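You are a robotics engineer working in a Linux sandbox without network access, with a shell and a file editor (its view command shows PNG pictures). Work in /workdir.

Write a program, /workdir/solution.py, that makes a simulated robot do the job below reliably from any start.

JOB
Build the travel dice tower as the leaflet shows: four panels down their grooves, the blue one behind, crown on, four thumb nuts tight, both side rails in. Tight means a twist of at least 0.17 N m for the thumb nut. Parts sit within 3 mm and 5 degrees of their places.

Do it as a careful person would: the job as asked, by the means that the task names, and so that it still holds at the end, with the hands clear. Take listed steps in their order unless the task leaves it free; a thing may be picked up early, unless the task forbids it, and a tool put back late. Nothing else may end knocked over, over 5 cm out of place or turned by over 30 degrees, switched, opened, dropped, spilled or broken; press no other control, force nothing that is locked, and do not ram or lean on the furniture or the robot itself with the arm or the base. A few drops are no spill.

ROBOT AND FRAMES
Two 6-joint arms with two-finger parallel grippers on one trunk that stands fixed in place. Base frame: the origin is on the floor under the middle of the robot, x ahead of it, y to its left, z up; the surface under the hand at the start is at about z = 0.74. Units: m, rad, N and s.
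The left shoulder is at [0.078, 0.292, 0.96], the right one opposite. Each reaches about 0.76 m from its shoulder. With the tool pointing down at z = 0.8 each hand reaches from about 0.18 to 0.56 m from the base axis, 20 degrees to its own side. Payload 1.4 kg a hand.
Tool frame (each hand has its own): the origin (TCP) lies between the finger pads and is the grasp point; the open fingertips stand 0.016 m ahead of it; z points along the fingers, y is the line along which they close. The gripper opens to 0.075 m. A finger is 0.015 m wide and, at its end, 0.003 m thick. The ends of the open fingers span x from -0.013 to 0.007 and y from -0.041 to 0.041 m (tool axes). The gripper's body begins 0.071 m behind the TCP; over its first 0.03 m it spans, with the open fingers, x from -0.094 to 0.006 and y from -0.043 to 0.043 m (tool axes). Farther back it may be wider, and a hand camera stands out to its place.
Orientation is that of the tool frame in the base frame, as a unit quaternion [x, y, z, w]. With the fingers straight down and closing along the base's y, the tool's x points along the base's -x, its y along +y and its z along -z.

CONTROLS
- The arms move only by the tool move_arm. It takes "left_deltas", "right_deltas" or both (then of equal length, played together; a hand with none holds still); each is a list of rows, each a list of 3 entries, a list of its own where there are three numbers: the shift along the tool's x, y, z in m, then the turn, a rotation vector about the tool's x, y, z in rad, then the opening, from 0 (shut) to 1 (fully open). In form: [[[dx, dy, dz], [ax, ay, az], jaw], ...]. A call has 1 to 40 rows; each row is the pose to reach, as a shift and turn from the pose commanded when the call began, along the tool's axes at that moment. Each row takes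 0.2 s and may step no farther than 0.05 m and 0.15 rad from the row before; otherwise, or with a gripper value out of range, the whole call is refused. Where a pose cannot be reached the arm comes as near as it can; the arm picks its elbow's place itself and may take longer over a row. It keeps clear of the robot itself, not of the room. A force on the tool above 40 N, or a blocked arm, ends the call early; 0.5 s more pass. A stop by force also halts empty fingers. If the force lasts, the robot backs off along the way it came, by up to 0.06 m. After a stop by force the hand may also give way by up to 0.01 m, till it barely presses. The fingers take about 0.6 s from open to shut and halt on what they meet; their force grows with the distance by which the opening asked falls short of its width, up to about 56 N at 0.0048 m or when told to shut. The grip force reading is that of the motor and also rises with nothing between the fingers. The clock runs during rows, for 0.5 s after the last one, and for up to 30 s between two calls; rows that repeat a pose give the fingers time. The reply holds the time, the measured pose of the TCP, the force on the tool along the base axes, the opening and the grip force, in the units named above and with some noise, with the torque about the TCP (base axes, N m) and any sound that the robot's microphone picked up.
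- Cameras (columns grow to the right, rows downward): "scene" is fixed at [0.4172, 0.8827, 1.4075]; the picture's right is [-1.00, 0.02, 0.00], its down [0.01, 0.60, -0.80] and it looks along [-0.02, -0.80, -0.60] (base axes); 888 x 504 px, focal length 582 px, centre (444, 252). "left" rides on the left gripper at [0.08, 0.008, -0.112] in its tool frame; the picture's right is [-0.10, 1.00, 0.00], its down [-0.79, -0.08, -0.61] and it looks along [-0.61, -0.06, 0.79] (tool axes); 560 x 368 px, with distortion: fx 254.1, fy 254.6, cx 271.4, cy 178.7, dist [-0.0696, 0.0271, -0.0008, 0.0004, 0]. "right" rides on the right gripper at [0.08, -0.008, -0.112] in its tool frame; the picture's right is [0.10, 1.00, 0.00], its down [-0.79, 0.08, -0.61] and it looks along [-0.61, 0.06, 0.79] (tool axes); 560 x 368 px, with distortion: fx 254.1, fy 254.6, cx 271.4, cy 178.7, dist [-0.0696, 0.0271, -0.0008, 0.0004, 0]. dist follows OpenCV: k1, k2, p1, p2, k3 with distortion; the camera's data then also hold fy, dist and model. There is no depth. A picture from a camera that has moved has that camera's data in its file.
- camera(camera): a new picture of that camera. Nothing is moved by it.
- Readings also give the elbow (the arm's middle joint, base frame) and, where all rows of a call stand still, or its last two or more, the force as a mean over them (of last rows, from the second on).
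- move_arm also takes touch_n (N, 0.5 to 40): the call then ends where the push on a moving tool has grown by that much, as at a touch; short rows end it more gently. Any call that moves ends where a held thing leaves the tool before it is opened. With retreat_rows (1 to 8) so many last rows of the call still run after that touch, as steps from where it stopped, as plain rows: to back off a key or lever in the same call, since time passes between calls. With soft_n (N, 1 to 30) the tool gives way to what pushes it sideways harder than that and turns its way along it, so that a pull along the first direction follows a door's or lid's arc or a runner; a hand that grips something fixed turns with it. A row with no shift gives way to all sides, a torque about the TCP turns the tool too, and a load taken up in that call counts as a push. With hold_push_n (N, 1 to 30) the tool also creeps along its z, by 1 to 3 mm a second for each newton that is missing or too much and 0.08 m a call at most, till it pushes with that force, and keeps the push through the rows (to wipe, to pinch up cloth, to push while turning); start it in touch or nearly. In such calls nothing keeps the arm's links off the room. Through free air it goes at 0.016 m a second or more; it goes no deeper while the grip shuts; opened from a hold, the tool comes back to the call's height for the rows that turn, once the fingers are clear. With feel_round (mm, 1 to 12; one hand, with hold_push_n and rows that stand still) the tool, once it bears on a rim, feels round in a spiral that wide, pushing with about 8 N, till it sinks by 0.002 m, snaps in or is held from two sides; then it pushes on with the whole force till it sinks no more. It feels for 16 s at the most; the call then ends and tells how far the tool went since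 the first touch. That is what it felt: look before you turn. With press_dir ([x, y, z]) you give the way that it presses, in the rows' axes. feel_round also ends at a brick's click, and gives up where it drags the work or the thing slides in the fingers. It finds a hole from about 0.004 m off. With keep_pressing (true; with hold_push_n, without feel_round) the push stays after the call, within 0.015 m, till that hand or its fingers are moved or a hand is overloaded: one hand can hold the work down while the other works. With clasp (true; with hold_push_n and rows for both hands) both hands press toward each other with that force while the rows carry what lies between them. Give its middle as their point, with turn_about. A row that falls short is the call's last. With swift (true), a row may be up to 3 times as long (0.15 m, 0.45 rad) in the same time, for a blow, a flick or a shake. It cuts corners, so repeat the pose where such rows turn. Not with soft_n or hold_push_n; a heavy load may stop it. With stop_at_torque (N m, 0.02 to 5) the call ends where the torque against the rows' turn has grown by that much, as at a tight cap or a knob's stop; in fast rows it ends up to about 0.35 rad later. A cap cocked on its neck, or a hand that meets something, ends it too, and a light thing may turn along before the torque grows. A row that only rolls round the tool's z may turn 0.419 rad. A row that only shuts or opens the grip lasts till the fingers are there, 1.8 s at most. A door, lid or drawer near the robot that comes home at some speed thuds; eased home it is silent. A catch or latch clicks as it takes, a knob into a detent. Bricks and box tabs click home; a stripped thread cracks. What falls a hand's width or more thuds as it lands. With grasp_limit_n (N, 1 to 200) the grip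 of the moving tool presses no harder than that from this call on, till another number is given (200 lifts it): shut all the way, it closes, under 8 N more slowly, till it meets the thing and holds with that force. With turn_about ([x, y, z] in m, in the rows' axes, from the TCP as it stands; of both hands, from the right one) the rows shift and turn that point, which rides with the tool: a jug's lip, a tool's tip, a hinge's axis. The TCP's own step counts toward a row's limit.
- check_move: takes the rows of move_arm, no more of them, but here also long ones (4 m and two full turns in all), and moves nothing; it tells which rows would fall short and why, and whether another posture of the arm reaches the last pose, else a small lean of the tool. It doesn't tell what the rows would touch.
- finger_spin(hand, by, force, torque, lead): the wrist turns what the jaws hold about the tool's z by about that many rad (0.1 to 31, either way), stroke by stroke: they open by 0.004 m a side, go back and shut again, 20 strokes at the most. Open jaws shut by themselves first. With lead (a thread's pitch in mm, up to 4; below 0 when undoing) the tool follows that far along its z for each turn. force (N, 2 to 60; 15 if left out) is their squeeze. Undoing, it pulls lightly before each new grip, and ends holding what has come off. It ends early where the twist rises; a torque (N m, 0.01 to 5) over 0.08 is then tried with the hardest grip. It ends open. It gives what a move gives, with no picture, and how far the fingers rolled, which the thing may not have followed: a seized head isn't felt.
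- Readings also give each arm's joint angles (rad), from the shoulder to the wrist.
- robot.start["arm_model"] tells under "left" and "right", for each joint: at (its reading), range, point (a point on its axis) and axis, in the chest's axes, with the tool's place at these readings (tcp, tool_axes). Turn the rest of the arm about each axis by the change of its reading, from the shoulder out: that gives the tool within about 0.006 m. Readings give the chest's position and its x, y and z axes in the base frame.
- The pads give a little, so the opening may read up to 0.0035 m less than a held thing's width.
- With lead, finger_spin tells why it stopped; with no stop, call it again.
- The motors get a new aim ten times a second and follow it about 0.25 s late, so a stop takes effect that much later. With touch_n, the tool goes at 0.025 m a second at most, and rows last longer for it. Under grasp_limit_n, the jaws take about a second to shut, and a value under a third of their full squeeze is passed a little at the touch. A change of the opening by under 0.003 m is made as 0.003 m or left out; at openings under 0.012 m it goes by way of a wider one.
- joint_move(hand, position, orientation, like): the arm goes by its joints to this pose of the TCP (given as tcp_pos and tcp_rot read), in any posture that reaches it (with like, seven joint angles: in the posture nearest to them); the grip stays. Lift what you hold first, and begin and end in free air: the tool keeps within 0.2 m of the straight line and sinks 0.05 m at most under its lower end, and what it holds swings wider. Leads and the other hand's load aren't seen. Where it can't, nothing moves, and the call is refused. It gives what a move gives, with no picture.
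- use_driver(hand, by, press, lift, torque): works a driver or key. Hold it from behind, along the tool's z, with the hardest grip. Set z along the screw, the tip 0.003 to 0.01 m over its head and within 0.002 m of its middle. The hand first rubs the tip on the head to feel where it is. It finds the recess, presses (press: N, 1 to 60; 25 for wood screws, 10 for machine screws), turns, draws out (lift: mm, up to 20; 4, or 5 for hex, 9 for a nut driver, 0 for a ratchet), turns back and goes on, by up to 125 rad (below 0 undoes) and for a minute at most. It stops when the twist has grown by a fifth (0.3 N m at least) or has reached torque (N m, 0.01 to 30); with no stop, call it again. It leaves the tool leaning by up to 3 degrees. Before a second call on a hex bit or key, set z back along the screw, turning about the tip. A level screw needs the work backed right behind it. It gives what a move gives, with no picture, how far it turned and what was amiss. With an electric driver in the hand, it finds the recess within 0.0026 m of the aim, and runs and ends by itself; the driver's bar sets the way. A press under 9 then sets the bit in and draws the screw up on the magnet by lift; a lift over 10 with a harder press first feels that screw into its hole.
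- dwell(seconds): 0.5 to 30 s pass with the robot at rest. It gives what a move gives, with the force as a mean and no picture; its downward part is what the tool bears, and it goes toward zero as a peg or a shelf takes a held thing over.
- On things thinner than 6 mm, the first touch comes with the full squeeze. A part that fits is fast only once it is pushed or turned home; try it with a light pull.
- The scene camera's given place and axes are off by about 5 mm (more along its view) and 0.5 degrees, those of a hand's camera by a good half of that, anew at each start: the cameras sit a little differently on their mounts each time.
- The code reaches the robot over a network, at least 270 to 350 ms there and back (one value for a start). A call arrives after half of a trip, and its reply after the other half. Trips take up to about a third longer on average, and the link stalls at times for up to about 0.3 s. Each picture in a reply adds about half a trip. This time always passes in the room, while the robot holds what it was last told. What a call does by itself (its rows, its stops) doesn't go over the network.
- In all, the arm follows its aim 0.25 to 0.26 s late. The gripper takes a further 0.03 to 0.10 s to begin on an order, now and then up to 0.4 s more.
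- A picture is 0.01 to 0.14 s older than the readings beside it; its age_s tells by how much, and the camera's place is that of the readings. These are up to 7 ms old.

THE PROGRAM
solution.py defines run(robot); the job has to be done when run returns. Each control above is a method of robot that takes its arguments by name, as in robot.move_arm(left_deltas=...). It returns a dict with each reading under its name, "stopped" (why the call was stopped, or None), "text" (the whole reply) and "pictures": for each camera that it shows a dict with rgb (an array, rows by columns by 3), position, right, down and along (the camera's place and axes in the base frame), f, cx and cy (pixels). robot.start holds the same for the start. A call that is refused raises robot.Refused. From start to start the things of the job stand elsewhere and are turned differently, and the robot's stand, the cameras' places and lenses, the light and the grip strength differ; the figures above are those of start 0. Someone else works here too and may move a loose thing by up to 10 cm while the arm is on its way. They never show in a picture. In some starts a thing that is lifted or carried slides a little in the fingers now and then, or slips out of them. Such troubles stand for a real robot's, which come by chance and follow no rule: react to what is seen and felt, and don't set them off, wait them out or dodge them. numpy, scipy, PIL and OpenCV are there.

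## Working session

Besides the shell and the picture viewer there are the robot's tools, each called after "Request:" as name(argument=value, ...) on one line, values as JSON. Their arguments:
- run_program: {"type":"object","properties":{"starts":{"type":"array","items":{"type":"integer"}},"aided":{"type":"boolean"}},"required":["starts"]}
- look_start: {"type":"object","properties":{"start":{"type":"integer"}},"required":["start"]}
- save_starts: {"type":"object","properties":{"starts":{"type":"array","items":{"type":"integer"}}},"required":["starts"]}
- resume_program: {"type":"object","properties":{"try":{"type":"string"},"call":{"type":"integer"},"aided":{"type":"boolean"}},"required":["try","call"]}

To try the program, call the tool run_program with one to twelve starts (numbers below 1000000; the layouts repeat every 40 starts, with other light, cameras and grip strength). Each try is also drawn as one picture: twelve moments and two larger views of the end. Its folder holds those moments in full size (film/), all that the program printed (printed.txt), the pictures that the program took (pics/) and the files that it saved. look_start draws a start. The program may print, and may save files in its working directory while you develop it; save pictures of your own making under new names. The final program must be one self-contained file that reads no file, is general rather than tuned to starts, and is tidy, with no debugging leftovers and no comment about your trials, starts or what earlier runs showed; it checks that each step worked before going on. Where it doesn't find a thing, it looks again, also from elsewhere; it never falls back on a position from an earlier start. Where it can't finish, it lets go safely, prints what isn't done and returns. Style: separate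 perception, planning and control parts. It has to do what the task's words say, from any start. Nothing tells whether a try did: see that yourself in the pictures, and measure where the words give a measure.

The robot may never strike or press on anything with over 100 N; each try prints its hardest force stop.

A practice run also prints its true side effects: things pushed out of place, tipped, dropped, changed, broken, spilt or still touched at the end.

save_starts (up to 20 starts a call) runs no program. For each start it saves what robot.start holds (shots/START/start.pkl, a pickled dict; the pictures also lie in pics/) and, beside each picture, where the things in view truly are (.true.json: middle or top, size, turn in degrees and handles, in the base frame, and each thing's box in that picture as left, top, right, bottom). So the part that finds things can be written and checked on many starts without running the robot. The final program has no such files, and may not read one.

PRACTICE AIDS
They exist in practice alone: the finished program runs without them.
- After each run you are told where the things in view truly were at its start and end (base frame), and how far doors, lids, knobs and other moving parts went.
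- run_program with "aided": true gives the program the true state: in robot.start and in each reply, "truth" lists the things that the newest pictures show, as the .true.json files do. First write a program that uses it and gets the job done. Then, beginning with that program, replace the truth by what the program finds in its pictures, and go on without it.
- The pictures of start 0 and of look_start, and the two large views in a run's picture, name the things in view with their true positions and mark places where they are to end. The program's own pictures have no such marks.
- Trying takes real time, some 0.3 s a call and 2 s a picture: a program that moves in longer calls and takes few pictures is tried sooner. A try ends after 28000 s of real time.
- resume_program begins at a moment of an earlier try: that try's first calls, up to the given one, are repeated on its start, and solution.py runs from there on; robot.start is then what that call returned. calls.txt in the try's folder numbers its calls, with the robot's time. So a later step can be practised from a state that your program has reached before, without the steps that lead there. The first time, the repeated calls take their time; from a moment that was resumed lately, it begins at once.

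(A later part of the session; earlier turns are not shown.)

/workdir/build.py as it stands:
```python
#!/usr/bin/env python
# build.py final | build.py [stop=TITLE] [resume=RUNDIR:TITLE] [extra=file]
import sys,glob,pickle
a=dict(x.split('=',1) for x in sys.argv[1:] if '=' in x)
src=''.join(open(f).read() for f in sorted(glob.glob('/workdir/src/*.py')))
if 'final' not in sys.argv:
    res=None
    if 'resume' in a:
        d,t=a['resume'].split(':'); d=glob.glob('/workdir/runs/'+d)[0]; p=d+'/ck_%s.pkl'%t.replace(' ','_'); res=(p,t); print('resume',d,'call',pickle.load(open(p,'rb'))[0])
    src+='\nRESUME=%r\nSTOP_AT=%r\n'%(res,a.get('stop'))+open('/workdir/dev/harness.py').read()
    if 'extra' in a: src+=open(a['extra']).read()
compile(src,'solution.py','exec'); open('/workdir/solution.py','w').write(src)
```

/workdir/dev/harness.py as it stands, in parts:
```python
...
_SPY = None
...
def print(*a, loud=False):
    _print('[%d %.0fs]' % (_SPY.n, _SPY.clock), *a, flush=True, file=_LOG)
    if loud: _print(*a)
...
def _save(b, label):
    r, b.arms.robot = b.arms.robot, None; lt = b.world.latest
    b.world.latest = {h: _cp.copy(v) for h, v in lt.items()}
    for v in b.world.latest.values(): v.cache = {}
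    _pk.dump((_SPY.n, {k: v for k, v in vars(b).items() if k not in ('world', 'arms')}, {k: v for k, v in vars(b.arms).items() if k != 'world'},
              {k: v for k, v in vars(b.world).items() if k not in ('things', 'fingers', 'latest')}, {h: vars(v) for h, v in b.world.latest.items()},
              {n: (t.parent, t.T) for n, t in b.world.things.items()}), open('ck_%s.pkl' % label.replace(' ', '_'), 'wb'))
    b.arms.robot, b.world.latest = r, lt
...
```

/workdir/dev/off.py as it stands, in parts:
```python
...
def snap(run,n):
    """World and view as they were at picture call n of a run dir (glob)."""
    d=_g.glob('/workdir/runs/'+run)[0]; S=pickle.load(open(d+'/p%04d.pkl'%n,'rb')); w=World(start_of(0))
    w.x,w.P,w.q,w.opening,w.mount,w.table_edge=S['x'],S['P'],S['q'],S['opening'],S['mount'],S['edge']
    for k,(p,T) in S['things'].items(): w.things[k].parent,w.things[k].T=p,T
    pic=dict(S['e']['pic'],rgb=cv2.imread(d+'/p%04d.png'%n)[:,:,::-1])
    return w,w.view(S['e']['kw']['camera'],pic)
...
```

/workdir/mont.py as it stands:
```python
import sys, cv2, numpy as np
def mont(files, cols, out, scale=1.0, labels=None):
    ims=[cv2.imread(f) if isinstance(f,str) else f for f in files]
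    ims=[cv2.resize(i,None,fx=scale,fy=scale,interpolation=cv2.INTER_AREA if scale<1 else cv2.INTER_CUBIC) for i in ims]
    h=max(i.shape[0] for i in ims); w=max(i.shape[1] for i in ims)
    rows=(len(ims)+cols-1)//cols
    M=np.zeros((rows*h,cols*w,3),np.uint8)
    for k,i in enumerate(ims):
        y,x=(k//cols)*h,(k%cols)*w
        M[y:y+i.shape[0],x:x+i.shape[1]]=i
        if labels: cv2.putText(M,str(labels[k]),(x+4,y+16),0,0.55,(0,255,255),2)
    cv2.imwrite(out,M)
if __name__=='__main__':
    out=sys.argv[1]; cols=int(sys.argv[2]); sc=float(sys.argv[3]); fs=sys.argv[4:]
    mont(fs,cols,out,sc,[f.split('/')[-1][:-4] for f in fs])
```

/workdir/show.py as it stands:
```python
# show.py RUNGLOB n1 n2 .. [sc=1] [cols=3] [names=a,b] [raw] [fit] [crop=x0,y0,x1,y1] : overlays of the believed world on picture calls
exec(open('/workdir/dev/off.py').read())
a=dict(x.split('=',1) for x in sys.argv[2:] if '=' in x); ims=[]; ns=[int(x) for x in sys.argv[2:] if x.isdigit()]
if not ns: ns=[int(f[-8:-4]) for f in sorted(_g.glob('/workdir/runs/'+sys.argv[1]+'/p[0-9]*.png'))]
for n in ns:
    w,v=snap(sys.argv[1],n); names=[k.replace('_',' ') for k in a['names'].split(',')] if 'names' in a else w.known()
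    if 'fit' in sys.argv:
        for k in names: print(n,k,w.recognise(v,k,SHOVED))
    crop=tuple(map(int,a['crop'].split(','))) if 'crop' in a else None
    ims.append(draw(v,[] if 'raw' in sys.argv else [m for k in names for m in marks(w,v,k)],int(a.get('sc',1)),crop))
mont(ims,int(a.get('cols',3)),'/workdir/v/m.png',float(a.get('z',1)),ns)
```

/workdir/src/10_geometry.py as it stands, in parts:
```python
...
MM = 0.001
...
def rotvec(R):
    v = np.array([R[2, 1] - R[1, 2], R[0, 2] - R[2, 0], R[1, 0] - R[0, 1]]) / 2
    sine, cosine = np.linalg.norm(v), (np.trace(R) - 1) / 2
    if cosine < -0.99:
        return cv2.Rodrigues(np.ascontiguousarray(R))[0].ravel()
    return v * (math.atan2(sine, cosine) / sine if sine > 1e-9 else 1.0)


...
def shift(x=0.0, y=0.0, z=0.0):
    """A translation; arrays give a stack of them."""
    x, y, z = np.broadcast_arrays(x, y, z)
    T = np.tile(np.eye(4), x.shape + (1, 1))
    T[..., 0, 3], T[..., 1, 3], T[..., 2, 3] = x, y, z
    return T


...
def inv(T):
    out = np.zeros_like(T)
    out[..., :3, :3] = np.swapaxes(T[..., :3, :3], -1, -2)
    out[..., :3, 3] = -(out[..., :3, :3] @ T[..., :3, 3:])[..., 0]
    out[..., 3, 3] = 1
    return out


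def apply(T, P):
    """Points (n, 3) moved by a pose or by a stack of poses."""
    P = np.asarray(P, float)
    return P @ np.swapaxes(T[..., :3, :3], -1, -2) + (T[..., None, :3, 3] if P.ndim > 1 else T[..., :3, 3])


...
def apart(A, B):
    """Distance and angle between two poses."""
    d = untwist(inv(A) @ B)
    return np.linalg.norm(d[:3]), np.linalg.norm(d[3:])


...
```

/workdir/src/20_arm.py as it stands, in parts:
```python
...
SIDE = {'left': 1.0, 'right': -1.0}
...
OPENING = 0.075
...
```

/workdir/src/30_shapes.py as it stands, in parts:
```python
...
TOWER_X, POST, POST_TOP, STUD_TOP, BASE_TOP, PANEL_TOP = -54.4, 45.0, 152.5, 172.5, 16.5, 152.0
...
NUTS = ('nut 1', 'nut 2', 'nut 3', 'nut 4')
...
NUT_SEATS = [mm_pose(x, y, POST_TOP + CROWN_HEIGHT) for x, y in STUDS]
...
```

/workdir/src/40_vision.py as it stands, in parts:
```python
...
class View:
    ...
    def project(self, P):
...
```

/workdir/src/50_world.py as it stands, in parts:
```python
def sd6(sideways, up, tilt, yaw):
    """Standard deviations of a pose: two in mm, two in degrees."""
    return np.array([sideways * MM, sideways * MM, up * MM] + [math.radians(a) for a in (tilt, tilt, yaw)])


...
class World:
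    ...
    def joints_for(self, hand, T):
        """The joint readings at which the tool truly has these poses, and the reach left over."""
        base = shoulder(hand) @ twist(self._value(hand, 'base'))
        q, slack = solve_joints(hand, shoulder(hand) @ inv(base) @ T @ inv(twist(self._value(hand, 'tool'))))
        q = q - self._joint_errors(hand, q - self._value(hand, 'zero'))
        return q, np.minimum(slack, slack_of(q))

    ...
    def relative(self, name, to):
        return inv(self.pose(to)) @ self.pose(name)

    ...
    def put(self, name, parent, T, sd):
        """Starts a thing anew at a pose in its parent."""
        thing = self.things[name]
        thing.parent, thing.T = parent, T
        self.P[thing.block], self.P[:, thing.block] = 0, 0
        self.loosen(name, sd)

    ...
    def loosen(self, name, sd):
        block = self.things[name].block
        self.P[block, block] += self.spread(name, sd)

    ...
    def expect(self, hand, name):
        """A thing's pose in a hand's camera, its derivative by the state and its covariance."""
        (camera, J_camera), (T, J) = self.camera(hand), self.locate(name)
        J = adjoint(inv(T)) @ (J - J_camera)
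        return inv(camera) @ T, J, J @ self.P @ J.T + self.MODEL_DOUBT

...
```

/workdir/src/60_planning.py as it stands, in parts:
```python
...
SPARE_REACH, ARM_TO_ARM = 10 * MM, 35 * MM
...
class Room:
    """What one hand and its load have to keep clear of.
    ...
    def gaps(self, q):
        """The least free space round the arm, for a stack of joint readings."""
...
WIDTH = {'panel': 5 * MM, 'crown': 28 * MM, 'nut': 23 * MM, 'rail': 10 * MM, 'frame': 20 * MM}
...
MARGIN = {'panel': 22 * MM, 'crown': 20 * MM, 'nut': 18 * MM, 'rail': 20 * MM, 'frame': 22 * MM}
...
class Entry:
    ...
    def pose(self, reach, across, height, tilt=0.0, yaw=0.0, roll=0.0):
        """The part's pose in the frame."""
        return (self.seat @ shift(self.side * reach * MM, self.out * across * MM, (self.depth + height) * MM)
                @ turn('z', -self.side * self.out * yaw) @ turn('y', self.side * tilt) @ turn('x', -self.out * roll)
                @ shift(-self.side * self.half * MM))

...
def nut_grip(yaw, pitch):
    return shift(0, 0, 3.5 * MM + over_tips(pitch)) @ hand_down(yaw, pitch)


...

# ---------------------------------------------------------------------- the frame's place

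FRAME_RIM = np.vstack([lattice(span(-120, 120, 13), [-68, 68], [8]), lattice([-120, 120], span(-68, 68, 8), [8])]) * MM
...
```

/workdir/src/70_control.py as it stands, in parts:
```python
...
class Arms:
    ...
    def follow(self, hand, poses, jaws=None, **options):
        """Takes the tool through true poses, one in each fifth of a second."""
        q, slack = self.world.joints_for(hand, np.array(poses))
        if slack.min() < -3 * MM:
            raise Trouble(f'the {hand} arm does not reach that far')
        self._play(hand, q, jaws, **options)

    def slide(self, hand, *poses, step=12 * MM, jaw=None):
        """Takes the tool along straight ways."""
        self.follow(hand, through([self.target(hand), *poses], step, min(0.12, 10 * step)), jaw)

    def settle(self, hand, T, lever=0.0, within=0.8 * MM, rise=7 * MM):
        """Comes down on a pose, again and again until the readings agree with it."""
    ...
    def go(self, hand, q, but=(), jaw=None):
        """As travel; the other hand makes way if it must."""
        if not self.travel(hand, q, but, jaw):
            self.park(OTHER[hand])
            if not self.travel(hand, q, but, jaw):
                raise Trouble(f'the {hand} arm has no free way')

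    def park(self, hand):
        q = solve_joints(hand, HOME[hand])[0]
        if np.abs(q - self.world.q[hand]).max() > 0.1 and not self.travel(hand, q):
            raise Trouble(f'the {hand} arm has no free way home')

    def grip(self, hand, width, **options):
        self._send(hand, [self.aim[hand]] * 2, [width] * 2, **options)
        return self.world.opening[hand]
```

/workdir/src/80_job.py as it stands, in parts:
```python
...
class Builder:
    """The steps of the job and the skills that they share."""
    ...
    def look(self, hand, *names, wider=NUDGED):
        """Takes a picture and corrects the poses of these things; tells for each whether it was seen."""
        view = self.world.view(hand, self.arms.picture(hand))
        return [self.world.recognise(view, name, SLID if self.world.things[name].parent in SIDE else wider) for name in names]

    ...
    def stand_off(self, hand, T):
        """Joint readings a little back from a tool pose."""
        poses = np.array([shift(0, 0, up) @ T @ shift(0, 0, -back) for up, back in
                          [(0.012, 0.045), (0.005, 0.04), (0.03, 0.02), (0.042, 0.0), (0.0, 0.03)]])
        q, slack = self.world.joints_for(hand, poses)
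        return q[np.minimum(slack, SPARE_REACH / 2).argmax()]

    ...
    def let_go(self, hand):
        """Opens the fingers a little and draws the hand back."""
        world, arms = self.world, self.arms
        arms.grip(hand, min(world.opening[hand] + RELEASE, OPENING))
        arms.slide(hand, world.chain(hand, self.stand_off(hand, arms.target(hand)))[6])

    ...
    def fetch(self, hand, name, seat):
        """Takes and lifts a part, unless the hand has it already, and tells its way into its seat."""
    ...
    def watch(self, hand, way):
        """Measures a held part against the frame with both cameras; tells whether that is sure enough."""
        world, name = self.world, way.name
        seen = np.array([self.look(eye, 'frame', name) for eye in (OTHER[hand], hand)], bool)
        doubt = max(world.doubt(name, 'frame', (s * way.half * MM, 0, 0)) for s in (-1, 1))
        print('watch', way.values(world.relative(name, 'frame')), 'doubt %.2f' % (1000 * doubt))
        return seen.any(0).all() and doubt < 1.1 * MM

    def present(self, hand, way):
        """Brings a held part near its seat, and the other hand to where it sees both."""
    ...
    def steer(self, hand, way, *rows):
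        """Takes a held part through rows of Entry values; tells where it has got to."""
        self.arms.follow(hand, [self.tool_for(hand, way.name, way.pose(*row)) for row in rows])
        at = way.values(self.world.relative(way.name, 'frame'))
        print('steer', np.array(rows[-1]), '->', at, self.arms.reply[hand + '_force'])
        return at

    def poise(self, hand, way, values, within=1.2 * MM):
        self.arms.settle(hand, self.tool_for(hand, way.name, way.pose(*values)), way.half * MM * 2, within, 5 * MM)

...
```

Request:
resume_program(try="013_start12", call=184, aided=true)

```text
start 12: the program ran to its end; ended at 865 s after 41 calls; force stops 0; side effects: tower crown is still touched; tower nut is still touched; picture: runs/014_start12/film.png
truly, at the start (base frame, m): tower frame middle [0.452, -0.024, 0.827], turned -89.0 degrees; short yellow panel middle [0.358, 0.329, 0.798], turned -101.0 degrees; clear panel middle [0.36, 0.21, 0.815], turned -101.0 degrees; blue panel middle [0.466, 0.308, 0.815], turned -101.0 degrees; tall red panel middle [0.419, 0.199, 0.814], turned -101.0 degrees; square crown middle [0.453, -0.272, 0.752], turned -88.0 degrees; side rail middle [0.365, -0.39, 0.761], turned -88.0 degrees; side rail middle [0.36, -0.265, 0.761], turned -88.0 degrees; thumb nut middle [0.495, -0.37, 0.753], turned -88.0 degrees; thumb nut middle [0.497, -0.426, 0.753], turned -88.0 degrees; thumb nut middle [0.437, -0.372, 0.753], turned -88.0 degrees; thumb nut middle [0.439, -0.428, 0.753], turned -88.0 degrees; fittings tray middle [0.432, -0.325, 0.746], turned -88.0 degrees; panel stand middle [0.401, 0.261, 0.753], turned -101.0 degrees; travel tower leaflet middle [0.708, -0.25, 0.873], turned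 -86.0 degrees
truly, at the end (base frame, m): tower frame middle [0.312, -0.031, 0.827], turned -85.0 degrees; short yellow panel middle [0.309, 0.002, 0.841], turned -175.0 degrees; clear panel middle [0.263, 0.019, 0.825], turned -85.0 degrees; blue panel middle [0.352, 0.027, 0.825], turned 95.0 degrees; tall red panel middle [0.305, 0.044, 0.825], turned 5.0 degrees; square crown middle [0.307, 0.023, 0.899], turned -176.0 degrees; side rail middle [0.364, -0.391, 0.761], turned -88.0 degrees; side rail middle [0.36, -0.265, 0.761], turned -88.0 degrees; thumb nut middle [0.497, -0.426, 0.753], turned -88.0 degrees; thumb nut middle [0.266, -0.025, 0.918], turned -147.0 degrees; thumb nut middle [0.439, -0.428, 0.753], turned -88.0 degrees; panel stand middle [0.401, 0.261, 0.753], turned -101.0 degrees; fittings tray middle [0.432, -0.325, 0.746], turned -88.0 degrees
[0.9636 0.1779 1.8145 1.1034 1.8154 2.0103]
clock: 603.0
left_tcp_pos: [0.2211, 0.1579, 1.0069]
left_tcp_rot: [0.009, 0.93, -0.322, 0.177]
left_force: [0.4, -0.3, -0.2]
left_mean force: [-0.2, -0.19, 0.11]
left_ft_torque: [-0.03, 0.03, -0.01]
left_grip_width: 0.0749
left_grip_force: 0.1
left_joint angles: [0.25, -0.635, 0.0, 2.314, 0.899, 1.0 603.0
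TRUTH [('tower frame', [0.309, -0.036, 0.827], -88.0, 0, [0.74, 0.914]), ('thumb nut', [0.264, -0.028, 0.918], 178.0, 0, [0.911, 0.926])] [0.9465 0.1982 1.7964 1.1097 1.7993 2.0286]
clock: 635.6
left_tcp_pos: [0.2212, 0.158, 1.007]
left_tcp_rot: [0.008, 0.93, -0.321, 0.178]
left_force: [-0.8, -0.5, 0.3]
left_mean force: [0.05, 0.26, 0.03]
left_ft_torque: [0.02, -0.01, 0.04]
left_grip_width: 0.0749
left_grip_force: 0.1
left_joint angles: [0.25, -0.635, 0.0, 2.314, 0.899, 1.045,  635.6
TRUTH [('tower frame', [0.308, -0.034, 0.827], -85.0, 0, [0.74, 0.914]), ('thumb nut', [0.262, -0.027, 0.918], 180.0, 0, [0.911, 0.926])] [0.9341 0.1797 1.8154 1.1201 1.7712 2.0659]
clock: 713.3
left_tcp_pos: [0.221, 0.1578, 1.007]
left_tcp_rot: [0.008, 0.93, -0.321, 0.178]
left_force: [0.2, 0.0, 0.3]
left_mean force: [0.16, 0.13, 0.13]
left_ft_torque: [-0.02, -0.02, -0.02]
left_grip_width: 0.0749
left_grip_force: 0.0
left_joint angles: [0.251, -0.637, 0.0, 2.314, 0.897, 1.045, 713.3
TRUTH [('tower frame', [0.309, -0.033, 0.827], -85.0, 0, [0.74, 0.914]), ('thumb nut', [0.263, -0.027, 0.918], -180.0, 0, [0.911, 0.926])] [0.9106 0.1878 1.8101 1.1166 1.747  2.0487]
clock: 792.9
left_tcp_pos: [0.221, 0.1579, 1.007]
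left_tcp_rot: [0.008, 0.93, -0.321, 0.178]
left_force: [0.0, -0.1, -0.7]
left_mean force: [0.14, 0.32, 0.12]
left_ft_torque: [0.0, 0.04, -0.02]
left_grip_width: 0.0749
left_grip_force: 0.0
left_joint angles: [0.251, -0.637, 0.0, 2.314, 0.897, 1.045,  792.9
TRUTH [('tower frame', [0.311, -0.033, 0.827], -85.0, 0, [0.74, 0.914]), ('thumb nut', [0.265, -0.026, 0.918], 179.0, 0, [0.911, 0.926])] [0.888  0.1989 1.803  1.1167 1.7211 2.0494]
clock: 862.9
left_tcp_pos: [0.221, 0.1579, 1.007]
left_tcp_rot: [0.009, 0.93, -0.321, 0.178]
left_force: [0.5, -0.1, 0.3]
left_mean force: [0.04, -0.19, -0.04]
left_ft_torque: [0.0, 0.01, -0.01]
left_grip_width: 0.0749
left_grip_force: 0.0
left_joint angles: [0.251, -0.637, 0.0, 2.314, 0.897, 1.045, 862.9
TRUTH [('tower frame', [0.312, -0.031, 0.827], -85.0, 0, [0.74, 0.914]), ('thumb nut', [0.266, -0.025, 0.918], -147.0, 0, [0.911, 0.926])] [0.8767 0.1898 1.8105 1.1216 1.7461 2.0496]
ALL DONE
```

```bash
cd /workdir; cat runs/014_start12/log.txt | grep -v 'clock\|^left_\|TRUTH' | cut -c1-420 | head -80; tail -5 runs/014_start12/calls.txt | cut -c1-200
```

```text
[184 0s] ===== fit the rail 1
[186 448s]   see r nut 1 True (0.76 n72 c1.0 s1) moved 0.1 0.0 0.2s
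[190 456s] gripped nut 1 0.0212 [ 0.0005  0.0007  0.0012 -0.0063 -0.0007  0.0005]
[192 458s]   see r nut 1 True (0.84 n53 c1.0 s1) moved 1.0 0.8 0.2s
[192 458s] grip [[-0.4798 -0.866   0.1407 -0.0004]
 [-0.8308  0.5     0.2446 -0.0006]
 [-0.2822  0.0005 -0.9594  0.0207]
 [ 0.      0.      0.      1.    ]]
[195 469s]   see l frame True (0.61 n630 c0.7 s3) moved 0.1 0.0 0.5s
[195 469s]   see l nut 1 True (0.59 n27 c1.0 s0) moved 0.3 0.1 0.1s
[196 469s]   see r frame True (0.60 n724 c0.9 s4) moved 0.1 0.0 0.4s
[196 469s]   see r nut 1 True (0.78 n53 c1.0 s0) moved 0.0 0.1 0.0s
[196 469s] watch [-2.0868 -2.7534 12.3063  0.0073 -0.0046  0.0048] doubt 0.66
[198 473s]   see l frame True (0.58 n671 c0.8 s0) moved 0.0 0.0 0.1s
[198 473s]   see l nut 1 True (0.59 n27 c1.0 s0) moved 0.0 0.0 0.0s
[199 473s]   see r frame True (0.61 n737 c1.0 s2) moved 0.0 0.0 0.4s
[199 473s]   see r nut 1 True (0.73 n53 c1.0 s0) moved 0.1 0.1 0.0s
[199 473s] watch [-0.2163 -0.7391  4.4689  0.001  -0.0031 -0.001 ] doubt 0.57
[203 482s]   see l frame True (0.57 n670 c0.8 s1) moved 0.0 0.0 0.1s
[203 482s]   see l nut 1 True (0.61 n26 c1.0 s0) moved 0.3 0.0 0.0s
[204 482s]   see r frame True (0.65 n715 c1.0 s1) moved 0.0 0.0 0.4s
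[204 482s]   see r nut 1 True (0.74 n53 c1.0 s0) moved 0.1 0.1 0.0s
[204 482s] watch [ 0.4935  0.7518  3.9775 -0.0051  0.0025 -0.0065] doubt 0.51
[205 488s] steer [ 0. -0. -7.] -> [ 0.1255  0.414  -2.0862  0.0065 -0.0109 -0.0065] [0.6, 1.3, 5.1]
[206 488s]   see l frame True (0.58 n663 c0.7 s1) moved 0.0 0.0 0.1s
[206 488s]   see l nut 1 True (0.53 n26 c1.0 s0) moved 0.2 0.0 0.0s
[207 488s]   see r frame True (0.60 n752 c1.0 s2) moved 0.0 0.0 0.4s
[207 488s]   see r nut 1 True (0.62 n53 c1.0 s1) moved 0.0 0.0 0.0s
[207 488s] watch [-0.0693  0.08   -1.5373  0.0068 -0.0128 -0.0085] doubt 0.48
[208 533s] # 208 finger_spin ['fingers rolled: 0.0', 'strokes: 0', 'stopped: the grip shut on nothing']
right_tcp_pos: [0.258, -0.0202, 0.9278]
right_tcp_rot: [0.497, 0.858, 0.008, 0.129]
right_force: [0.1, 0.9, 0.8]
right_mean force: [-1.2, -1.08, -0.15]
right_ft_torque: [-0.15, 0.23, -0.02]
right_grip_width: 0.0303
right_grip_force: 11.1
right_joint angles: [0.965, 0.18, 0.0, 1.822, 1.103, 1.826, 2.009]
right_elbow: [0.098, -0.2449, 1.2199]
chest positi 532.7
[208 533s] tool [ 0.0031 -0.0003  0.0171  0.1418 -0.2146  0.5252]
[209 533s]   see l frame True (0.53 n659 c0.8 s39) moved 0.0 0.0 0.5s
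[209 533s]   see l nut 1 True (0.50 n32 c1.0 s2) moved 1.6 0.2 0.1s
[210 533s]   see r frame True (0.49 n477 c0.9 s12) (0.61 n480 c1.0 s47) moved 4.0 0.8 0.8s
[210 533s]   see r nut 1 True (0.72 n86 c0.9 s16) moved 2.0 0.8 0.1s
[210 533s] watch [-0.5912 -0.5161 -2.8957 -0.007   0.0001 -0.013 ] doubt 0.55
[211 603s] # 211 finger_spin ['fingers rolled: 0.035', 'strokes: 2']
[211 603s] tool [-0.0032  0.0032  0.0181  0.1186 -0.1946  0.479 ]
[212 603s]   see l frame True (0.56 n667 c0.7 s22) moved 2.8 0.2 0.4s
[212 603s]   see l nut 1 True (0.63 n39 c1.0 s1) moved 2.0 0.2 0.1s
[213 603s]   see r frame True (0.60 n447 c1.0 s17) moved 0.5 0.1 0.4s
[213 603s]   see r nut 1 True (0.76 n90 c1.0 s14) moved 1.3 0.6 0.1s
[213 603s] watch [-0.8336 -0.0171 -2.2065 -0.0103  0.     -0.0093] doubt 0.54
[214 636s] # 214 finger_spin ['fingers rolled: 0.017', 'strokes: 1', 'stopped: the grip shut on nothing']
[214 636s] tool [ 0.0037 -0.0007  0.0178  0.0988 -0.1875  0.4373]
[215 636s]   see l frame False (0.29 n659 c0.5 s5) (0.55 n670 c0.7 s286) moved 0.0 0.0 0.5s
[215 636s]   see l nut 1 True (0.63 n40 c1.0 s3) moved 1.4 0.2 0.1s
[216 636s]   see r frame False (0.44 n467 c1.0 s25) (0.42 n462 c0.8 s61) moved 0.0 0.0 0.9s
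[216 636s]   see r nut 1 True (0.75 n77 c1.0 s8) moved 0.8 0.8 0.1s
[216 636s] watch [-0.1434 -0.7403 -2.3077 -0.0141 -0.      0.0038] doubt 0.64
[217 713s] # 217 finger_spin ['fingers rolled: 0.052', 'strokes: 3']
[217 713s] tool [ 0.0043  0.0035  0.0186  0.0767 -0.1612  0.4187]
[218 713s]   see l frame False (0.36 n657 c0.7 s37) (0.54 n697 c0.7 s260) moved 0.0 0.0 0.8s
[218 713s]   see l nut 1 True (0.62 n40 c1.0 s1) moved 1.2 0.3 0.1s
[219 713s]   see r frame False (0.34 n427 c0.5 s33) (0.38 n434 c0.5 s54) moved 0.0 0.0 0.8s
[219 713s]   see r nut 1 True (0.80 n91 c1.0 s4) moved 0.7 0.5 0.1s
[219 713s] watch [-0.4037  0.1567 -2.3704 -0.0135  0.     -0.0036] doubt 0.68
[220 793s] # 220 finger_spin ['fingers rolled: 0.052', 'strokes: 3']
[220 793s] tool [ 0.0051  0.0073  0.0171  0.053  -0.1441  0.3951]
[221 793s]   see l frame False (0.42 n663 c0.8 s64) (0.54 n702 c0.7 s223) moved 0.0 0.0 0.8s
[221 793s]   see l nut 1 True (0.63 n39 c1.0 s5) moved 1.3 0.3 0.1s
[222 793s]   see r frame True (0.48 n380 c1.0 s21) (0.66 n357 c1.0 s176) moved 4.8 3.1 0.8s
[222 793s]   see r nut 1 True (0.83 n92 c1.0 s2) moved 1.2 0.2 0.1s
[222 793s] watch [ 0.0838  0.5169 -2.0348 -0.0068  0.     -0.0038] doubt 0.61
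[223 863s] # 223 finger_spin ['fingers rolled: 0.017', 'strokes: 1', 'stopped: the grip shut on nothing']
[223 863s] tool [ 0.0152  0.009   0.0173  0.0638 -0.1672  0.3276]
[224 863s]   see l frame True (0.56 n652 c0.7 s4) moved 0.5 0.3 0.5s
[224 863s]   see l nut 1 True (0.65 n35 c1.0 s1) moved 2.1 0.2 0.1s
[225 863s]   see r frame True (0.78 n303 c1.0 s14) moved 0.8 0.0 0.4s
[225 863s]   see r nut 1 True (0.83 n74 c1.0 s7) moved 0.8 0.5 0.1s
221 793.4 s camera
222 795.0 s camera
223 862.9 s finger_spin
224 863.3 s camera
225 864.5 s camera
```

```bash
cd /workdir
python - <<'E'
from dev.ed import *
sub(60,"""# ---------------------------------------------------------------------- the frame's place
""","""def choose_stroke(world, hand, seat):
    \"\"\"Tool poses, in a nut's axes, for the best clockwise stroke that a hand has at this seat; and their worth.\"\"\"
    room, best = Room(world, hand, opening=WIDTH['nut'] + MARGIN['nut'], partner=False, but=NUTS), (0, None)
    for pitch in (0.2, 0.35, 0.5, 0.65):
        G = nut_grip(-np.arange(0, 4 * math.pi, 0.14), pitch)
        q, slack = world.joints_for(hand, world.pose('frame') @ seat @ shift(0, 0, 6 * MM) @ G)
        fine = slack > 1.5 * SPARE_REACH
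        fine[fine] = room.gaps(q[fine]) > 5 * MM if fine.any() else False
        bounds = np.flatnonzero(np.diff(np.r_[0, fine, 0])).reshape(-1, 2)
        for first, last in bounds:
            best = max(best, (0.14 * (last - first - 1) / (0.6 + 2 * pitch), G[first:last]), key=lambda entry: entry[0])
    return best


# ---------------------------------------------------------------------- the frame's place
""")
E
cat > dev/x_nut.py <<'E'
def _nut_test(self):
    world, arms, hand = self.world, self.arms, 'right'
    name, seat = 'nut 1', NUT_SEATS[2]
    way = self.fetch(hand, name, seat)
    self.present(hand, way)
    self.poise(hand, way, (0, 0, 4))
    self.watch(hand, way)
    self.poise(hand, way, (0, 0, 3), 0.8 * MM)
    t = np.arange(1, 19); wide = 1.5 * np.minimum(1, np.minimum(t, 18 - t) / 4)
    at = self.steer(hand, way, *np.column_stack([wide * np.cos(t), wide * np.sin(t), 2 - 0.5 * t]))
    def tr():
        self.look(hand, 'frame', name)
        print('TRUTH', [(x['centre'], x['yaw'], x['tilt'], x['foot_top_z'][0]) for x in _SPY.truth if x['name'] in ('tower frame', 'thumb nut') and x['centre'][2] > 0.8], (world.relative(name, 'frame')[:3, 3] - seat[:3, 3]) / MM)
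    tr()
    world.put(name, 'frame', seat @ shift(0, 0, 0.006), sd6(0.3, 1, 0.3, 0.1))
    self.let_go(hand)
    for h in SIDE: print(h, choose_stroke(world, h, seat)[0], len(choose_stroke(world, h, seat)[1]))
    G = choose_stroke(world, hand, seat)[1]
    arms.park('left')
    def nut(): return world.pose('frame') @ seat @ shift(0, 0, world.relative(name, 'frame')[2, 3] - seat[2, 3])
    arms.go(hand, self.stand_off(hand, nut() @ G[0]), jaw=OPENING)
    tr()
    arms.slide(hand, nut() @ G[0] @ shift(0, 0, -0.02), jaw=0.04)
    arms.settle(hand, nut() @ G[0])
    def err(g): return np.r_[apply(inv(nut()) @ world.pose(hand) @ inv(g), (0, 0, 0)) / MM, rotvec((inv(nut()) @ world.pose(hand) @ inv(g))[:3, :3])]
    for k in range(16):
        print('start err', err(G[0]), arms.reply[hand + '_ft_torque'])
        w = arms.grip(hand, 0, grasp_limit_n=15)
        arms.lag[hand] = np.eye(4)
        try: arms.follow(hand, nut() @ G[1:], stop_at_torque=0.15)
        except Trouble as t:
            print(t, arms.reply['text'][:0]); stop = True
        else: stop = False
        print('end err', w, world.opening[hand], err(G[-1]), arms.reply[hand + '_ft_torque'], arms.reply[hand + '_force'])
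        world.loosen(name, sd6(0, 0.6, 0, 0))
        tr()
        if stop and world.relative(name, 'frame')[2, 3] - seat[2, 3] < 0.002: break
        arms.grip(hand, 0.04)
        here = np.argmin([apart(world.pose(hand), T)[1] for T in nut() @ G])
        arms.follow(hand, nut() @ G[np.r_[here:-1:-1, 0]])
        tr()
    _save(self, 'tight')
_steps = Builder.steps
Builder.steps = lambda self: [(t, s) for t, s in _steps(self) if 'rail' not in t] + [('fit the rail 1', lambda: _nut_test(self))]
Builder.insist = lambda self, t, s: s() or True
E
python build.py resume=013_start12:'fit the rail 1' extra=dev/x_nut.py
```

```text
resume /workdir/runs/013_start12 call 184
```

Request:
resume_program(try="013_start12", call=184, aided=true)

```text
start 12: the program ran to its end; ended at 842 s after 126 calls; force stops 0; side effects: none; picture: runs/015_start12/film.png
truly, at the start (base frame, m): tower frame middle [0.452, -0.024, 0.827], turned -89.0 degrees; short yellow panel middle [0.358, 0.329, 0.798], turned -101.0 degrees; clear panel middle [0.36, 0.21, 0.815], turned -101.0 degrees; blue panel middle [0.466, 0.308, 0.815], turned -101.0 degrees; tall red panel middle [0.419, 0.199, 0.814], turned -101.0 degrees; square crown middle [0.453, -0.272, 0.752], turned -88.0 degrees; side rail middle [0.365, -0.39, 0.761], turned -88.0 degrees; side rail middle [0.36, -0.265, 0.761], turned -88.0 degrees; thumb nut middle [0.495, -0.37, 0.753], turned -88.0 degrees; thumb nut middle [0.497, -0.426, 0.753], turned -88.0 degrees; thumb nut middle [0.437, -0.372, 0.753], turned -88.0 degrees; thumb nut middle [0.439, -0.428, 0.753], turned -88.0 degrees; fittings tray middle [0.432, -0.325, 0.746], turned -88.0 degrees; panel stand middle [0.401, 0.261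, 0.753], turned -101.0 degrees; travel tower leaflet middle [0.708, -0.25, 0.873], turned -86.0 degrees
truly, at the end (base frame, m): tower frame middle [0.308, -0.038, 0.827], turned -89.0 degrees; short yellow panel middle [0.307, -0.004, 0.841], turned -179.0 degrees; clear panel middle [0.263, 0.016, 0.825], turned -89.0 degrees; tall red panel middle [0.307, 0.039, 0.825], turned 1.0 degrees; square crown middle [0.308, 0.018, 0.899], turned -179.0 degrees; side rail middle [0.364, -0.391, 0.761], turned -88.0 degrees; thumb nut middle [0.287, 0.003, 0.836], turned -90.0 degrees; panel stand middle [0.401, 0.261, 0.753], turned -101.0 degrees; fittings tray middle [0.432, -0.325, 0.746], turned -88.0 degrees; red t-shirt middle [0.644, 0.526, 0.79], its own corners (two of the hem, then the upper outer ends) [[0.601, 0.428, 0.746], [0.619, 0.46, 0.745], [0.684, 0.43, 0.774], [0.669, 0.43, 0.748]], the middle of its top edge [0.666, 0.584, 0.823], 12% lying open
ALL DONE
```

```bash
cd /workdir; cat runs/015_start12/log.txt | grep -v ' see ' | cut -c1-260 | head -120
```

```text
[184 0s] ===== fit the rail 1
[190 456s] gripped nut 1 0.0214 [ 0.0011 -0.0003  0.0005 -0.0033  0.003   0.0044]
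[196 467s] watch [ 0.995  -0.7415 11.5067 -0.0004  0.002  -0.0088] doubt 0.88
[200 474s] watch [-0.3809  0.6049  4.8425 -0.0073 -0.0022 -0.0081] doubt 0.77
[205 490s] steer [ 0. -0. -7.] -> [ 0.5452  1.3007  1.5783 -0.0098  0.002  -0.0101] [-0.1, 0.4, 6.7]
[206 490s] TRUTH [([0.308, -0.038, 0.827], -89.0, 0, 0.74), ([0.264, -0.027, 0.921], -98.0, 1, 0.914)] [-1.2047  0.5886 10.4042]
[208 494s] left 3.9200000000000004 29
[208 494s] right 3.7800000000000002 28
[211 504s] TRUTH [([0.308, -0.038, 0.827], -89.0, 0, 0.74), ([0.272, -0.018, 0.916], -63.0, 90, 0.9)] [0. 0. 6.]
[214 512s] start err [-0.3665 -0.3401 -0.0372 -0.0028  0.0029  0.0031] [0.0, 0.0, 0.01]
[216 522s] end err 0.0 0.0 [-0.5968 -2.0909 -0.0498  0.0015 -0.0007  0.0063] [0.05, 0.04, 0.02] [-1.4, -4.7, -1.2]
[217 522s] TRUTH [([0.308, -0.038, 0.827], -89.0, 0, 0.74), ([0.288, -0.032, 0.916], -86.0, 90, 0.9)] [ 0. -0.  6.]
[220 531s] TRUTH [([0.308, -0.038, 0.827], -89.0, 0, 0.74), ([0.287, 0.003, 0.836], -92.0, 90, 0.823)] [ 0. -0.  6.]
[220 531s] start err [-0.6938  0.9204 -0.8674  0.0003  0.0031 -0.0079] [0.01, 0.0, -0.02]
[222 542s] end err 0.0 0.0 [-0.4061 -1.5677  1.3485 -0.0007 -0.0016 -0.    ] [-0.01, -0.04, 0.03] [-1.1, -1.6, -0.6]
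[223 542s] TRUTH [([0.308, -0.038, 0.827], -89.0, 0, 0.74), ([0.287, 0.003, 0.836], -92.0, 90, 0.823)] [ 0. -0.  6.]
[226 552s] TRUTH [([0.308, -0.038, 0.827], -89.0, 0, 0.74), ([0.287, 0.003, 0.836], -92.0, 90, 0.823)] [0. 0. 6.]
[226 552s] start err [-0.4489 -1.3377 -0.3415 -0.0036  0.0014  0.0065] [-0.02, -0.04, -0.02]
[228 563s] end err 0.0 0.0 [-1.1331 -1.147   1.0057  0.0042  0.0045  0.0028] [0.02, -0.03, 0.04] [0.7, 0.4, 0.1]
[229 563s] TRUTH [([0.308, -0.038, 0.827], -89.0, 0, 0.74), ([0.287, 0.003, 0.836], -92.0, 90, 0.823)] [ 0. -0.  6.]
[232 572s] TRUTH [([0.308, -0.038, 0.827], -89.0, 0, 0.74), ([0.287, 0.003, 0.836], -92.0, 90, 0.823)] [ 0. -0.  6.]
[232 572s] start err [ 0.8878 -0.7662 -0.6376 -0.0019 -0.0012 -0.0037] [0.03, 0.0, -0.03]
[234 583s] end err 0.0 0.0 [ 0.2664 -1.7523  1.1209  0.0036 -0.002   0.0028] [-0.01, -0.02, 0.05] [-1.1, -1.7, -0.4]
[235 583s] TRUTH [([0.308, -0.038, 0.827], -89.0, 0, 0.74), ([0.287, 0.003, 0.836], -92.0, 90, 0.823)] [ 0. -0.  6.]
[238 593s] TRUTH [([0.308, -0.038, 0.827], -89.0, 0, 0.74), ([0.287, 0.003, 0.836], -92.0, 90, 0.823)] [ 0. -0.  6.]
[238 593s] start err [-0.4134 -1.3722 -1.2779 -0.0056  0.0003 -0.0017] [0.04, 0.0, 0.02]
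[240 604s] end err 0.0 0.0 [ 0.0099 -1.8574  1.5445  0.0028  0.0008  0.0012] [0.0, -0.04, 0.03] [-0.6, -1.5, 0.0]
[241 604s] TRUTH [([0.308, -0.038, 0.827], -89.0, 0, 0.74), ([0.287, 0.003, 0.836], -91.0, 90, 0.823)] [0. 0. 6.]
[244 614s] TRUTH [([0.308, -0.038, 0.827], -89.0, 0, 0.74), ([0.287, 0.003, 0.836], -91.0, 90, 0.823)] [ 0. -0.  6.]
[244 614s] start err [-0.5765 -0.7528  1.073   0.0003  0.0064 -0.0022] [0.0, 0.01, -0.02]
[246 624s] end err 0.0 0.0 [-1.008  -1.7873  1.8437  0.0018  0.0029  0.003 ] [0.03, 0.01, 0.06] [-0.6, -1.2, -1.3]
[247 624s] TRUTH [([0.308, -0.038, 0.827], -89.0, 0, 0.74), ([0.287, 0.003, 0.836], -91.0, 90, 0.823)] [-0. -0.  6.]
[250 634s] TRUTH [([0.308, -0.038, 0.827], -89.0, 0, 0.74), ([0.287, 0.003, 0.836], -91.0, 90, 0.823)] [ 0. -0.  6.]
[250 634s] start err [ 0.1016 -1.4683 -0.2758 -0.0028  0.001  -0.0046] [0.02, 0.01, 0.0]
[252 645s] end err 0.0 0.0 [-0.3258 -1.6275  0.4357  0.0054  0.0013  0.0033] [0.0, -0.02, 0.0] [-0.5, 0.1, -0.3]
[253 645s] TRUTH [([0.308, -0.038, 0.827], -89.0, 0, 0.74), ([0.287, 0.003, 0.836], -91.0, 90, 0.823)] [ 0. -0.  6.]
[256 655s] TRUTH [([0.308, -0.038, 0.827], -89.0, 0, 0.74), ([0.287, 0.003, 0.836], -91.0, 90, 0.823)] [ 0. -0.  6.]
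[256 655s] start err [-0.1894 -2.1002  0.1793 -0.0029  0.0008 -0.0032] [-0.03, 0.03, -0.02]
[258 666s] end err 0.0 0.0 [-0.1453 -0.1352  1.0995  0.0046  0.0045 -0.0009] [0.0, -0.04, 0.03] [-0.4, -0.2, -0.2]
[259 666s] TRUTH [([0.308, -0.038, 0.827], -89.0, 0, 0.74), ([0.287, 0.003, 0.836], -91.0, 90, 0.823)] [0. 0. 6.]
[262 675s] TRUTH [([0.308, -0.038, 0.827], -89.0, 0, 0.74), ([0.287, 0.003, 0.836], -91.0, 90, 0.823)] [ 0. -0.  6.]
[262 675s] start err [-0.1978 -1.2112 -0.9049 -0.0015 -0.0012 -0.0007] [0.02, 0.01, -0.01]
[264 687s] end err 0.0 0.0 [ 0.1244 -1.8196  2.0014  0.0016  0.0034  0.0014] [0.0, 0.0, 0.02] [0.6, 0.7, -1.1]
[265 687s] TRUTH [([0.308, -0.038, 0.827], -89.0, 0, 0.74), ([0.287, 0.003, 0.836], -91.0, 90, 0.823)] [ 0. -0.  6.]
[268 696s] TRUTH [([0.308, -0.038, 0.827], -89.0, 0, 0.74), ([0.287, 0.003, 0.836], -91.0, 90, 0.823)] [0. 0. 6.]
[268 696s] start err [ 0.5163 -1.1666 -0.9876 -0.0006 -0.0013 -0.0006] [0.02, 0.0, -0.01]
[270 707s] end err 0.0 0.0 [-1.4932 -2.7219  1.5433  0.0031  0.0021  0.006 ] [0.04, -0.01, 0.03] [2.5, 2.9, 0.1]
[271 707s] TRUTH [([0.308, -0.038, 0.827], -89.0, 0, 0.74), ([0.287, 0.003, 0.836], -91.0, 90, 0.823)] [ 0. -0.  6.]
[274 717s] TRUTH [([0.308, -0.038, 0.827], -89.0, 0, 0.74), ([0.287, 0.003, 0.836], -91.0, 90, 0.823)] [ 0. -0.  6.]
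[274 717s] start err [-0.0383 -1.6031 -1.0855 -0.0015  0.0006 -0.0014] [0.02, 0.01, 0.01]
[276 728s] end err 0.0 0.0 [-0.973  -2.3671  1.1736 -0.0006  0.0041  0.0058] [-0.01, -0.04, 0.03] [1.8, 2.5, 1.0]
[277 728s] TRUTH [([0.308, -0.038, 0.827], -89.0, 0, 0.74), ([0.287, 0.003, 0.836], -91.0, 90, 0.823)] [0. 0. 6.]
[280 738s] TRUTH [([0.308, -0.038, 0.827], -89.0, 0, 0.74), ([0.287, 0.003, 0.836], -91.0, 90, 0.823)] [-0. -0.  6.]
[280 738s] start err [-0.2861 -0.8536 -0.6349 -0.0025 -0.0005 -0.0039] [-0.01, 0.0, -0.04]
[282 749s] end err 0.0 0.0 [-1.3943 -1.3447  1.2334  0.0052  0.0016  0.0018] [0.03, 0.02, 0.02] [1.2, 0.3, 0.4]
[283 749s] TRUTH [([0.308, -0.038, 0.827], -89.0, 0, 0.74), ([0.287, 0.003, 0.836], -90.0, 90, 0.823)] [-0. -0.  6.]
[286 759s] TRUTH [([0.308, -0.038, 0.827], -89.0, 0, 0.74), ([0.287, 0.003, 0.836], -90.0, 90, 0.823)] [ 0. -0.  6.]
[286 759s] start err [-0.7823 -0.6882 -0.3178  0.0014  0.0013 -0.0007] [0.0, 0.01, -0.02]
[288 770s] end err 0.0 0.0 [-1.0051 -1.2143  1.2794  0.0051  0.0061  0.0021] [0.02, 0.03, 0.04] [0.5, -0.5, 0.0]
[289 770s] TRUTH [([0.308, -0.038, 0.827], -89.0, 0, 0.74), ([0.287, 0.003, 0.836], -90.0, 90, 0.823)] [-0. -0.  6.]
[292 779s] TRUTH [([0.308, -0.038, 0.827], -89.0, 0, 0.74), ([0.287, 0.003, 0.836], -90.0, 90, 0.823)] [-0. -0.  6.]
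[292 779s] start err [-1.1776 -1.0698 -1.3164 -0.001  -0.0039 -0.0038] [0.02, 0.0, 0.04]
[294 790s] end err 0.0 0.0 [-0.9533 -1.1117  1.8434  0.001   0.0033  0.0077] [-0.04, 0.03, 0.04] [2.1, 2.9, 0.7]
[295 790s] TRUTH [([0.308, -0.038, 0.827], -89.0, 0, 0.74), ([0.287, 0.003, 0.836], -90.0, 90, 0.823)] [-0. -0.  6.]
[298 800s] TRUTH [([0.308, -0.038, 0.827], -89.0, 0, 0.74), ([0.287, 0.003, 0.836], -90.0, 90, 0.823)] [ 0. -0.  6.]
[298 800s] start err [-0.7758 -1.1304  1.3293  0.0011  0.0059  0.0003] [0.05, -0.03, -0.01]
[300 811s] end err 0.0 0.0 [-0.6937 -0.8216  1.3831  0.0017  0.0036 -0.0002] [-0.04, 0.01, -0.03] [1.7, 3.5, 1.0]
[301 811s] TRUTH [([0.308, -0.038, 0.827], -89.0, 0, 0.74), ([0.287, 0.003, 0.836], -90.0, 90, 0.823)] [-0. -0.  6.]
[304 821s] TRUTH [([0.308, -0.038, 0.827], -89.0, 0, 0.74), ([0.287, 0.003, 0.836], -90.0, 90, 0.823)] [-0. -0.  6.]
[304 821s] start err [-0.0859 -2.1834 -0.2424 -0.0057  0.0013 -0.0004] [0.02, -0.01, 0.02]
[306 832s] end err 0.0 0.0 [-0.3297 -1.7717  1.3312 -0.0001 -0.0001  0.0013] [0.0, 0.01, -0.01] [-0.1, -1.4, -0.4]
[307 832s] TRUTH [([0.308, -0.038, 0.827], -89.0, 0, 0.74), ([0.287, 0.003, 0.836], -90.0, 90, 0.823)] [-0. -0.  6.]
[310 842s] TRUTH [([0.308, -0.038, 0.827], -89.0, 0, 0.74), ([0.287, 0.003, 0.836], -90.0, 90, 0.823)] [-0. -0.  6.]
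[310 842s] ALL DONE
```

```bash
cd /workdir; head -20 runs/015_start12/log.txt | cut -c1-200; python show.py 015_start12 199 200 206 sc=3 cols=3 z=0.6 fit names=frame,crown,nut_1 crop=130,0,450,260
```

```text
[184 0s] ===== fit the rail 1
[186 448s]   see r nut 1 True (0.81 n72 c1.0 s1) moved 0.1 0.0 0.2s
[190 456s] gripped nut 1 0.0214 [ 0.0011 -0.0003  0.0005 -0.0033  0.003   0.0044]
[192 458s]   see r nut 1 True (0.84 n53 c1.0 s2) moved 1.5 0.3 0.2s
[195 467s]   see l frame True (0.66 n125 c1.0 s1) moved 0.0 0.0 0.3s
[196 467s]   see r frame True (0.69 n551 c1.0 s3) moved 0.1 0.0 0.4s
[196 467s]   see r nut 1 True (0.82 n52 c1.0 s5) moved 0.3 0.7 0.0s
[196 467s] watch [ 0.995  -0.7415 11.5067 -0.0004  0.002  -0.0088] doubt 0.88
[199 474s]   see l frame True (0.65 n125 c1.0 s0) moved 0.0 0.0 0.3s
[200 474s]   see r frame True (0.69 n578 c1.0 s1) moved 0.0 0.0 0.4s
[200 474s]   see r nut 1 True (0.75 n53 c1.0 s2) moved 0.1 0.3 0.0s
[200 474s] watch [-0.3809  0.6049  4.8425 -0.0073 -0.0022 -0.0081] doubt 0.77
[205 490s] steer [ 0. -0. -7.] -> [ 0.5452  1.3007  1.5783 -0.0098  0.002  -0.0101] [-0.1, 0.4, 6.7]
[206 490s]   see r frame True (0.70 n582 c1.0 s3) moved 0.0 0.0 0.4s
[206 490s]   see r nut 1 True (0.71 n52 c1.0 s1) moved 0.1 0.2 0.0s
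[206 490s] TRUTH [([0.308, -0.038, 0.827], -89.0, 0, 0.74), ([0.264, -0.027, 0.921], -98.0, 1, 0.914)] [-1.2047  0.5886 10.4042]
[208 494s] left 3.9200000000000004 29
[208 494s] right 3.7800000000000002 28
[211 504s]   see r frame True (0.73 n310 c1.0 s5) moved 0.0 0.0 0.3s
[211 504s]   see r nut 1 False (0.15 n71 c0.3 s9) (0.37 n76 c0.9 s839) moved 0.0 0.0 0.2s
199 frame True
199 crown True
199 nut 1 None
200 frame True
200 crown True
200 nut 1 True
206 frame True
206 crown True
206 nut 1 True
```

View /workdir/v/m.png

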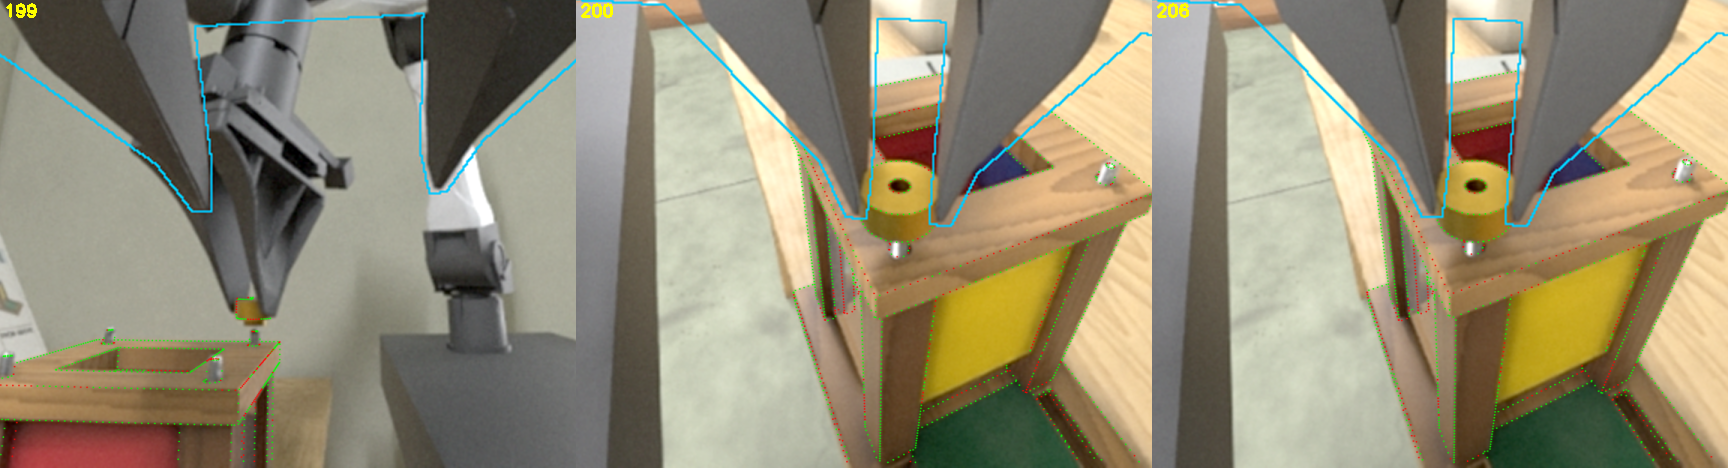

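```bash
cd /workdir; cat > /tmp/a.py <<'E'
exec(open('/workdir/dev/off.py').read())
ims=[]
for r,n in [('015_start12',199),('014_start12',203),('014_start12',206),('014_start12',212),('014_start12',213),('014_start12',186),('015_start12',200),('015_start12',211)]:
    w,v=snap(r,n); c=v.project(apply(w.expect(v.hand,'nut 1')[0],(0,0,0.005))); d=w.expect(v.hand,'nut 1')[0][2,3]
    x,y=int(c[0]),int(c[1]); k=int(0.025*254/d); im=v.rgb[max(y-k,0):y+k,max(x-k,0):x+k,::-1][::-1,::-1]
    ims.append(cv2.resize((np.clip(im,0,1)**0.7*255).astype(np.uint8),(420,420),interpolation=cv2.INTER_CUBIC)); print(d)
mont(ims,4,'/workdir/v/m.png',1,list(range(8)))
E
python /tmp/a.py
```

```text
0.2723117542075922
0.2918318669937997
0.2938245449908726
0.2957882093664541
0.13509978783707377
0.18363116142136593
0.14110522507184486
0.1855378193599102
```

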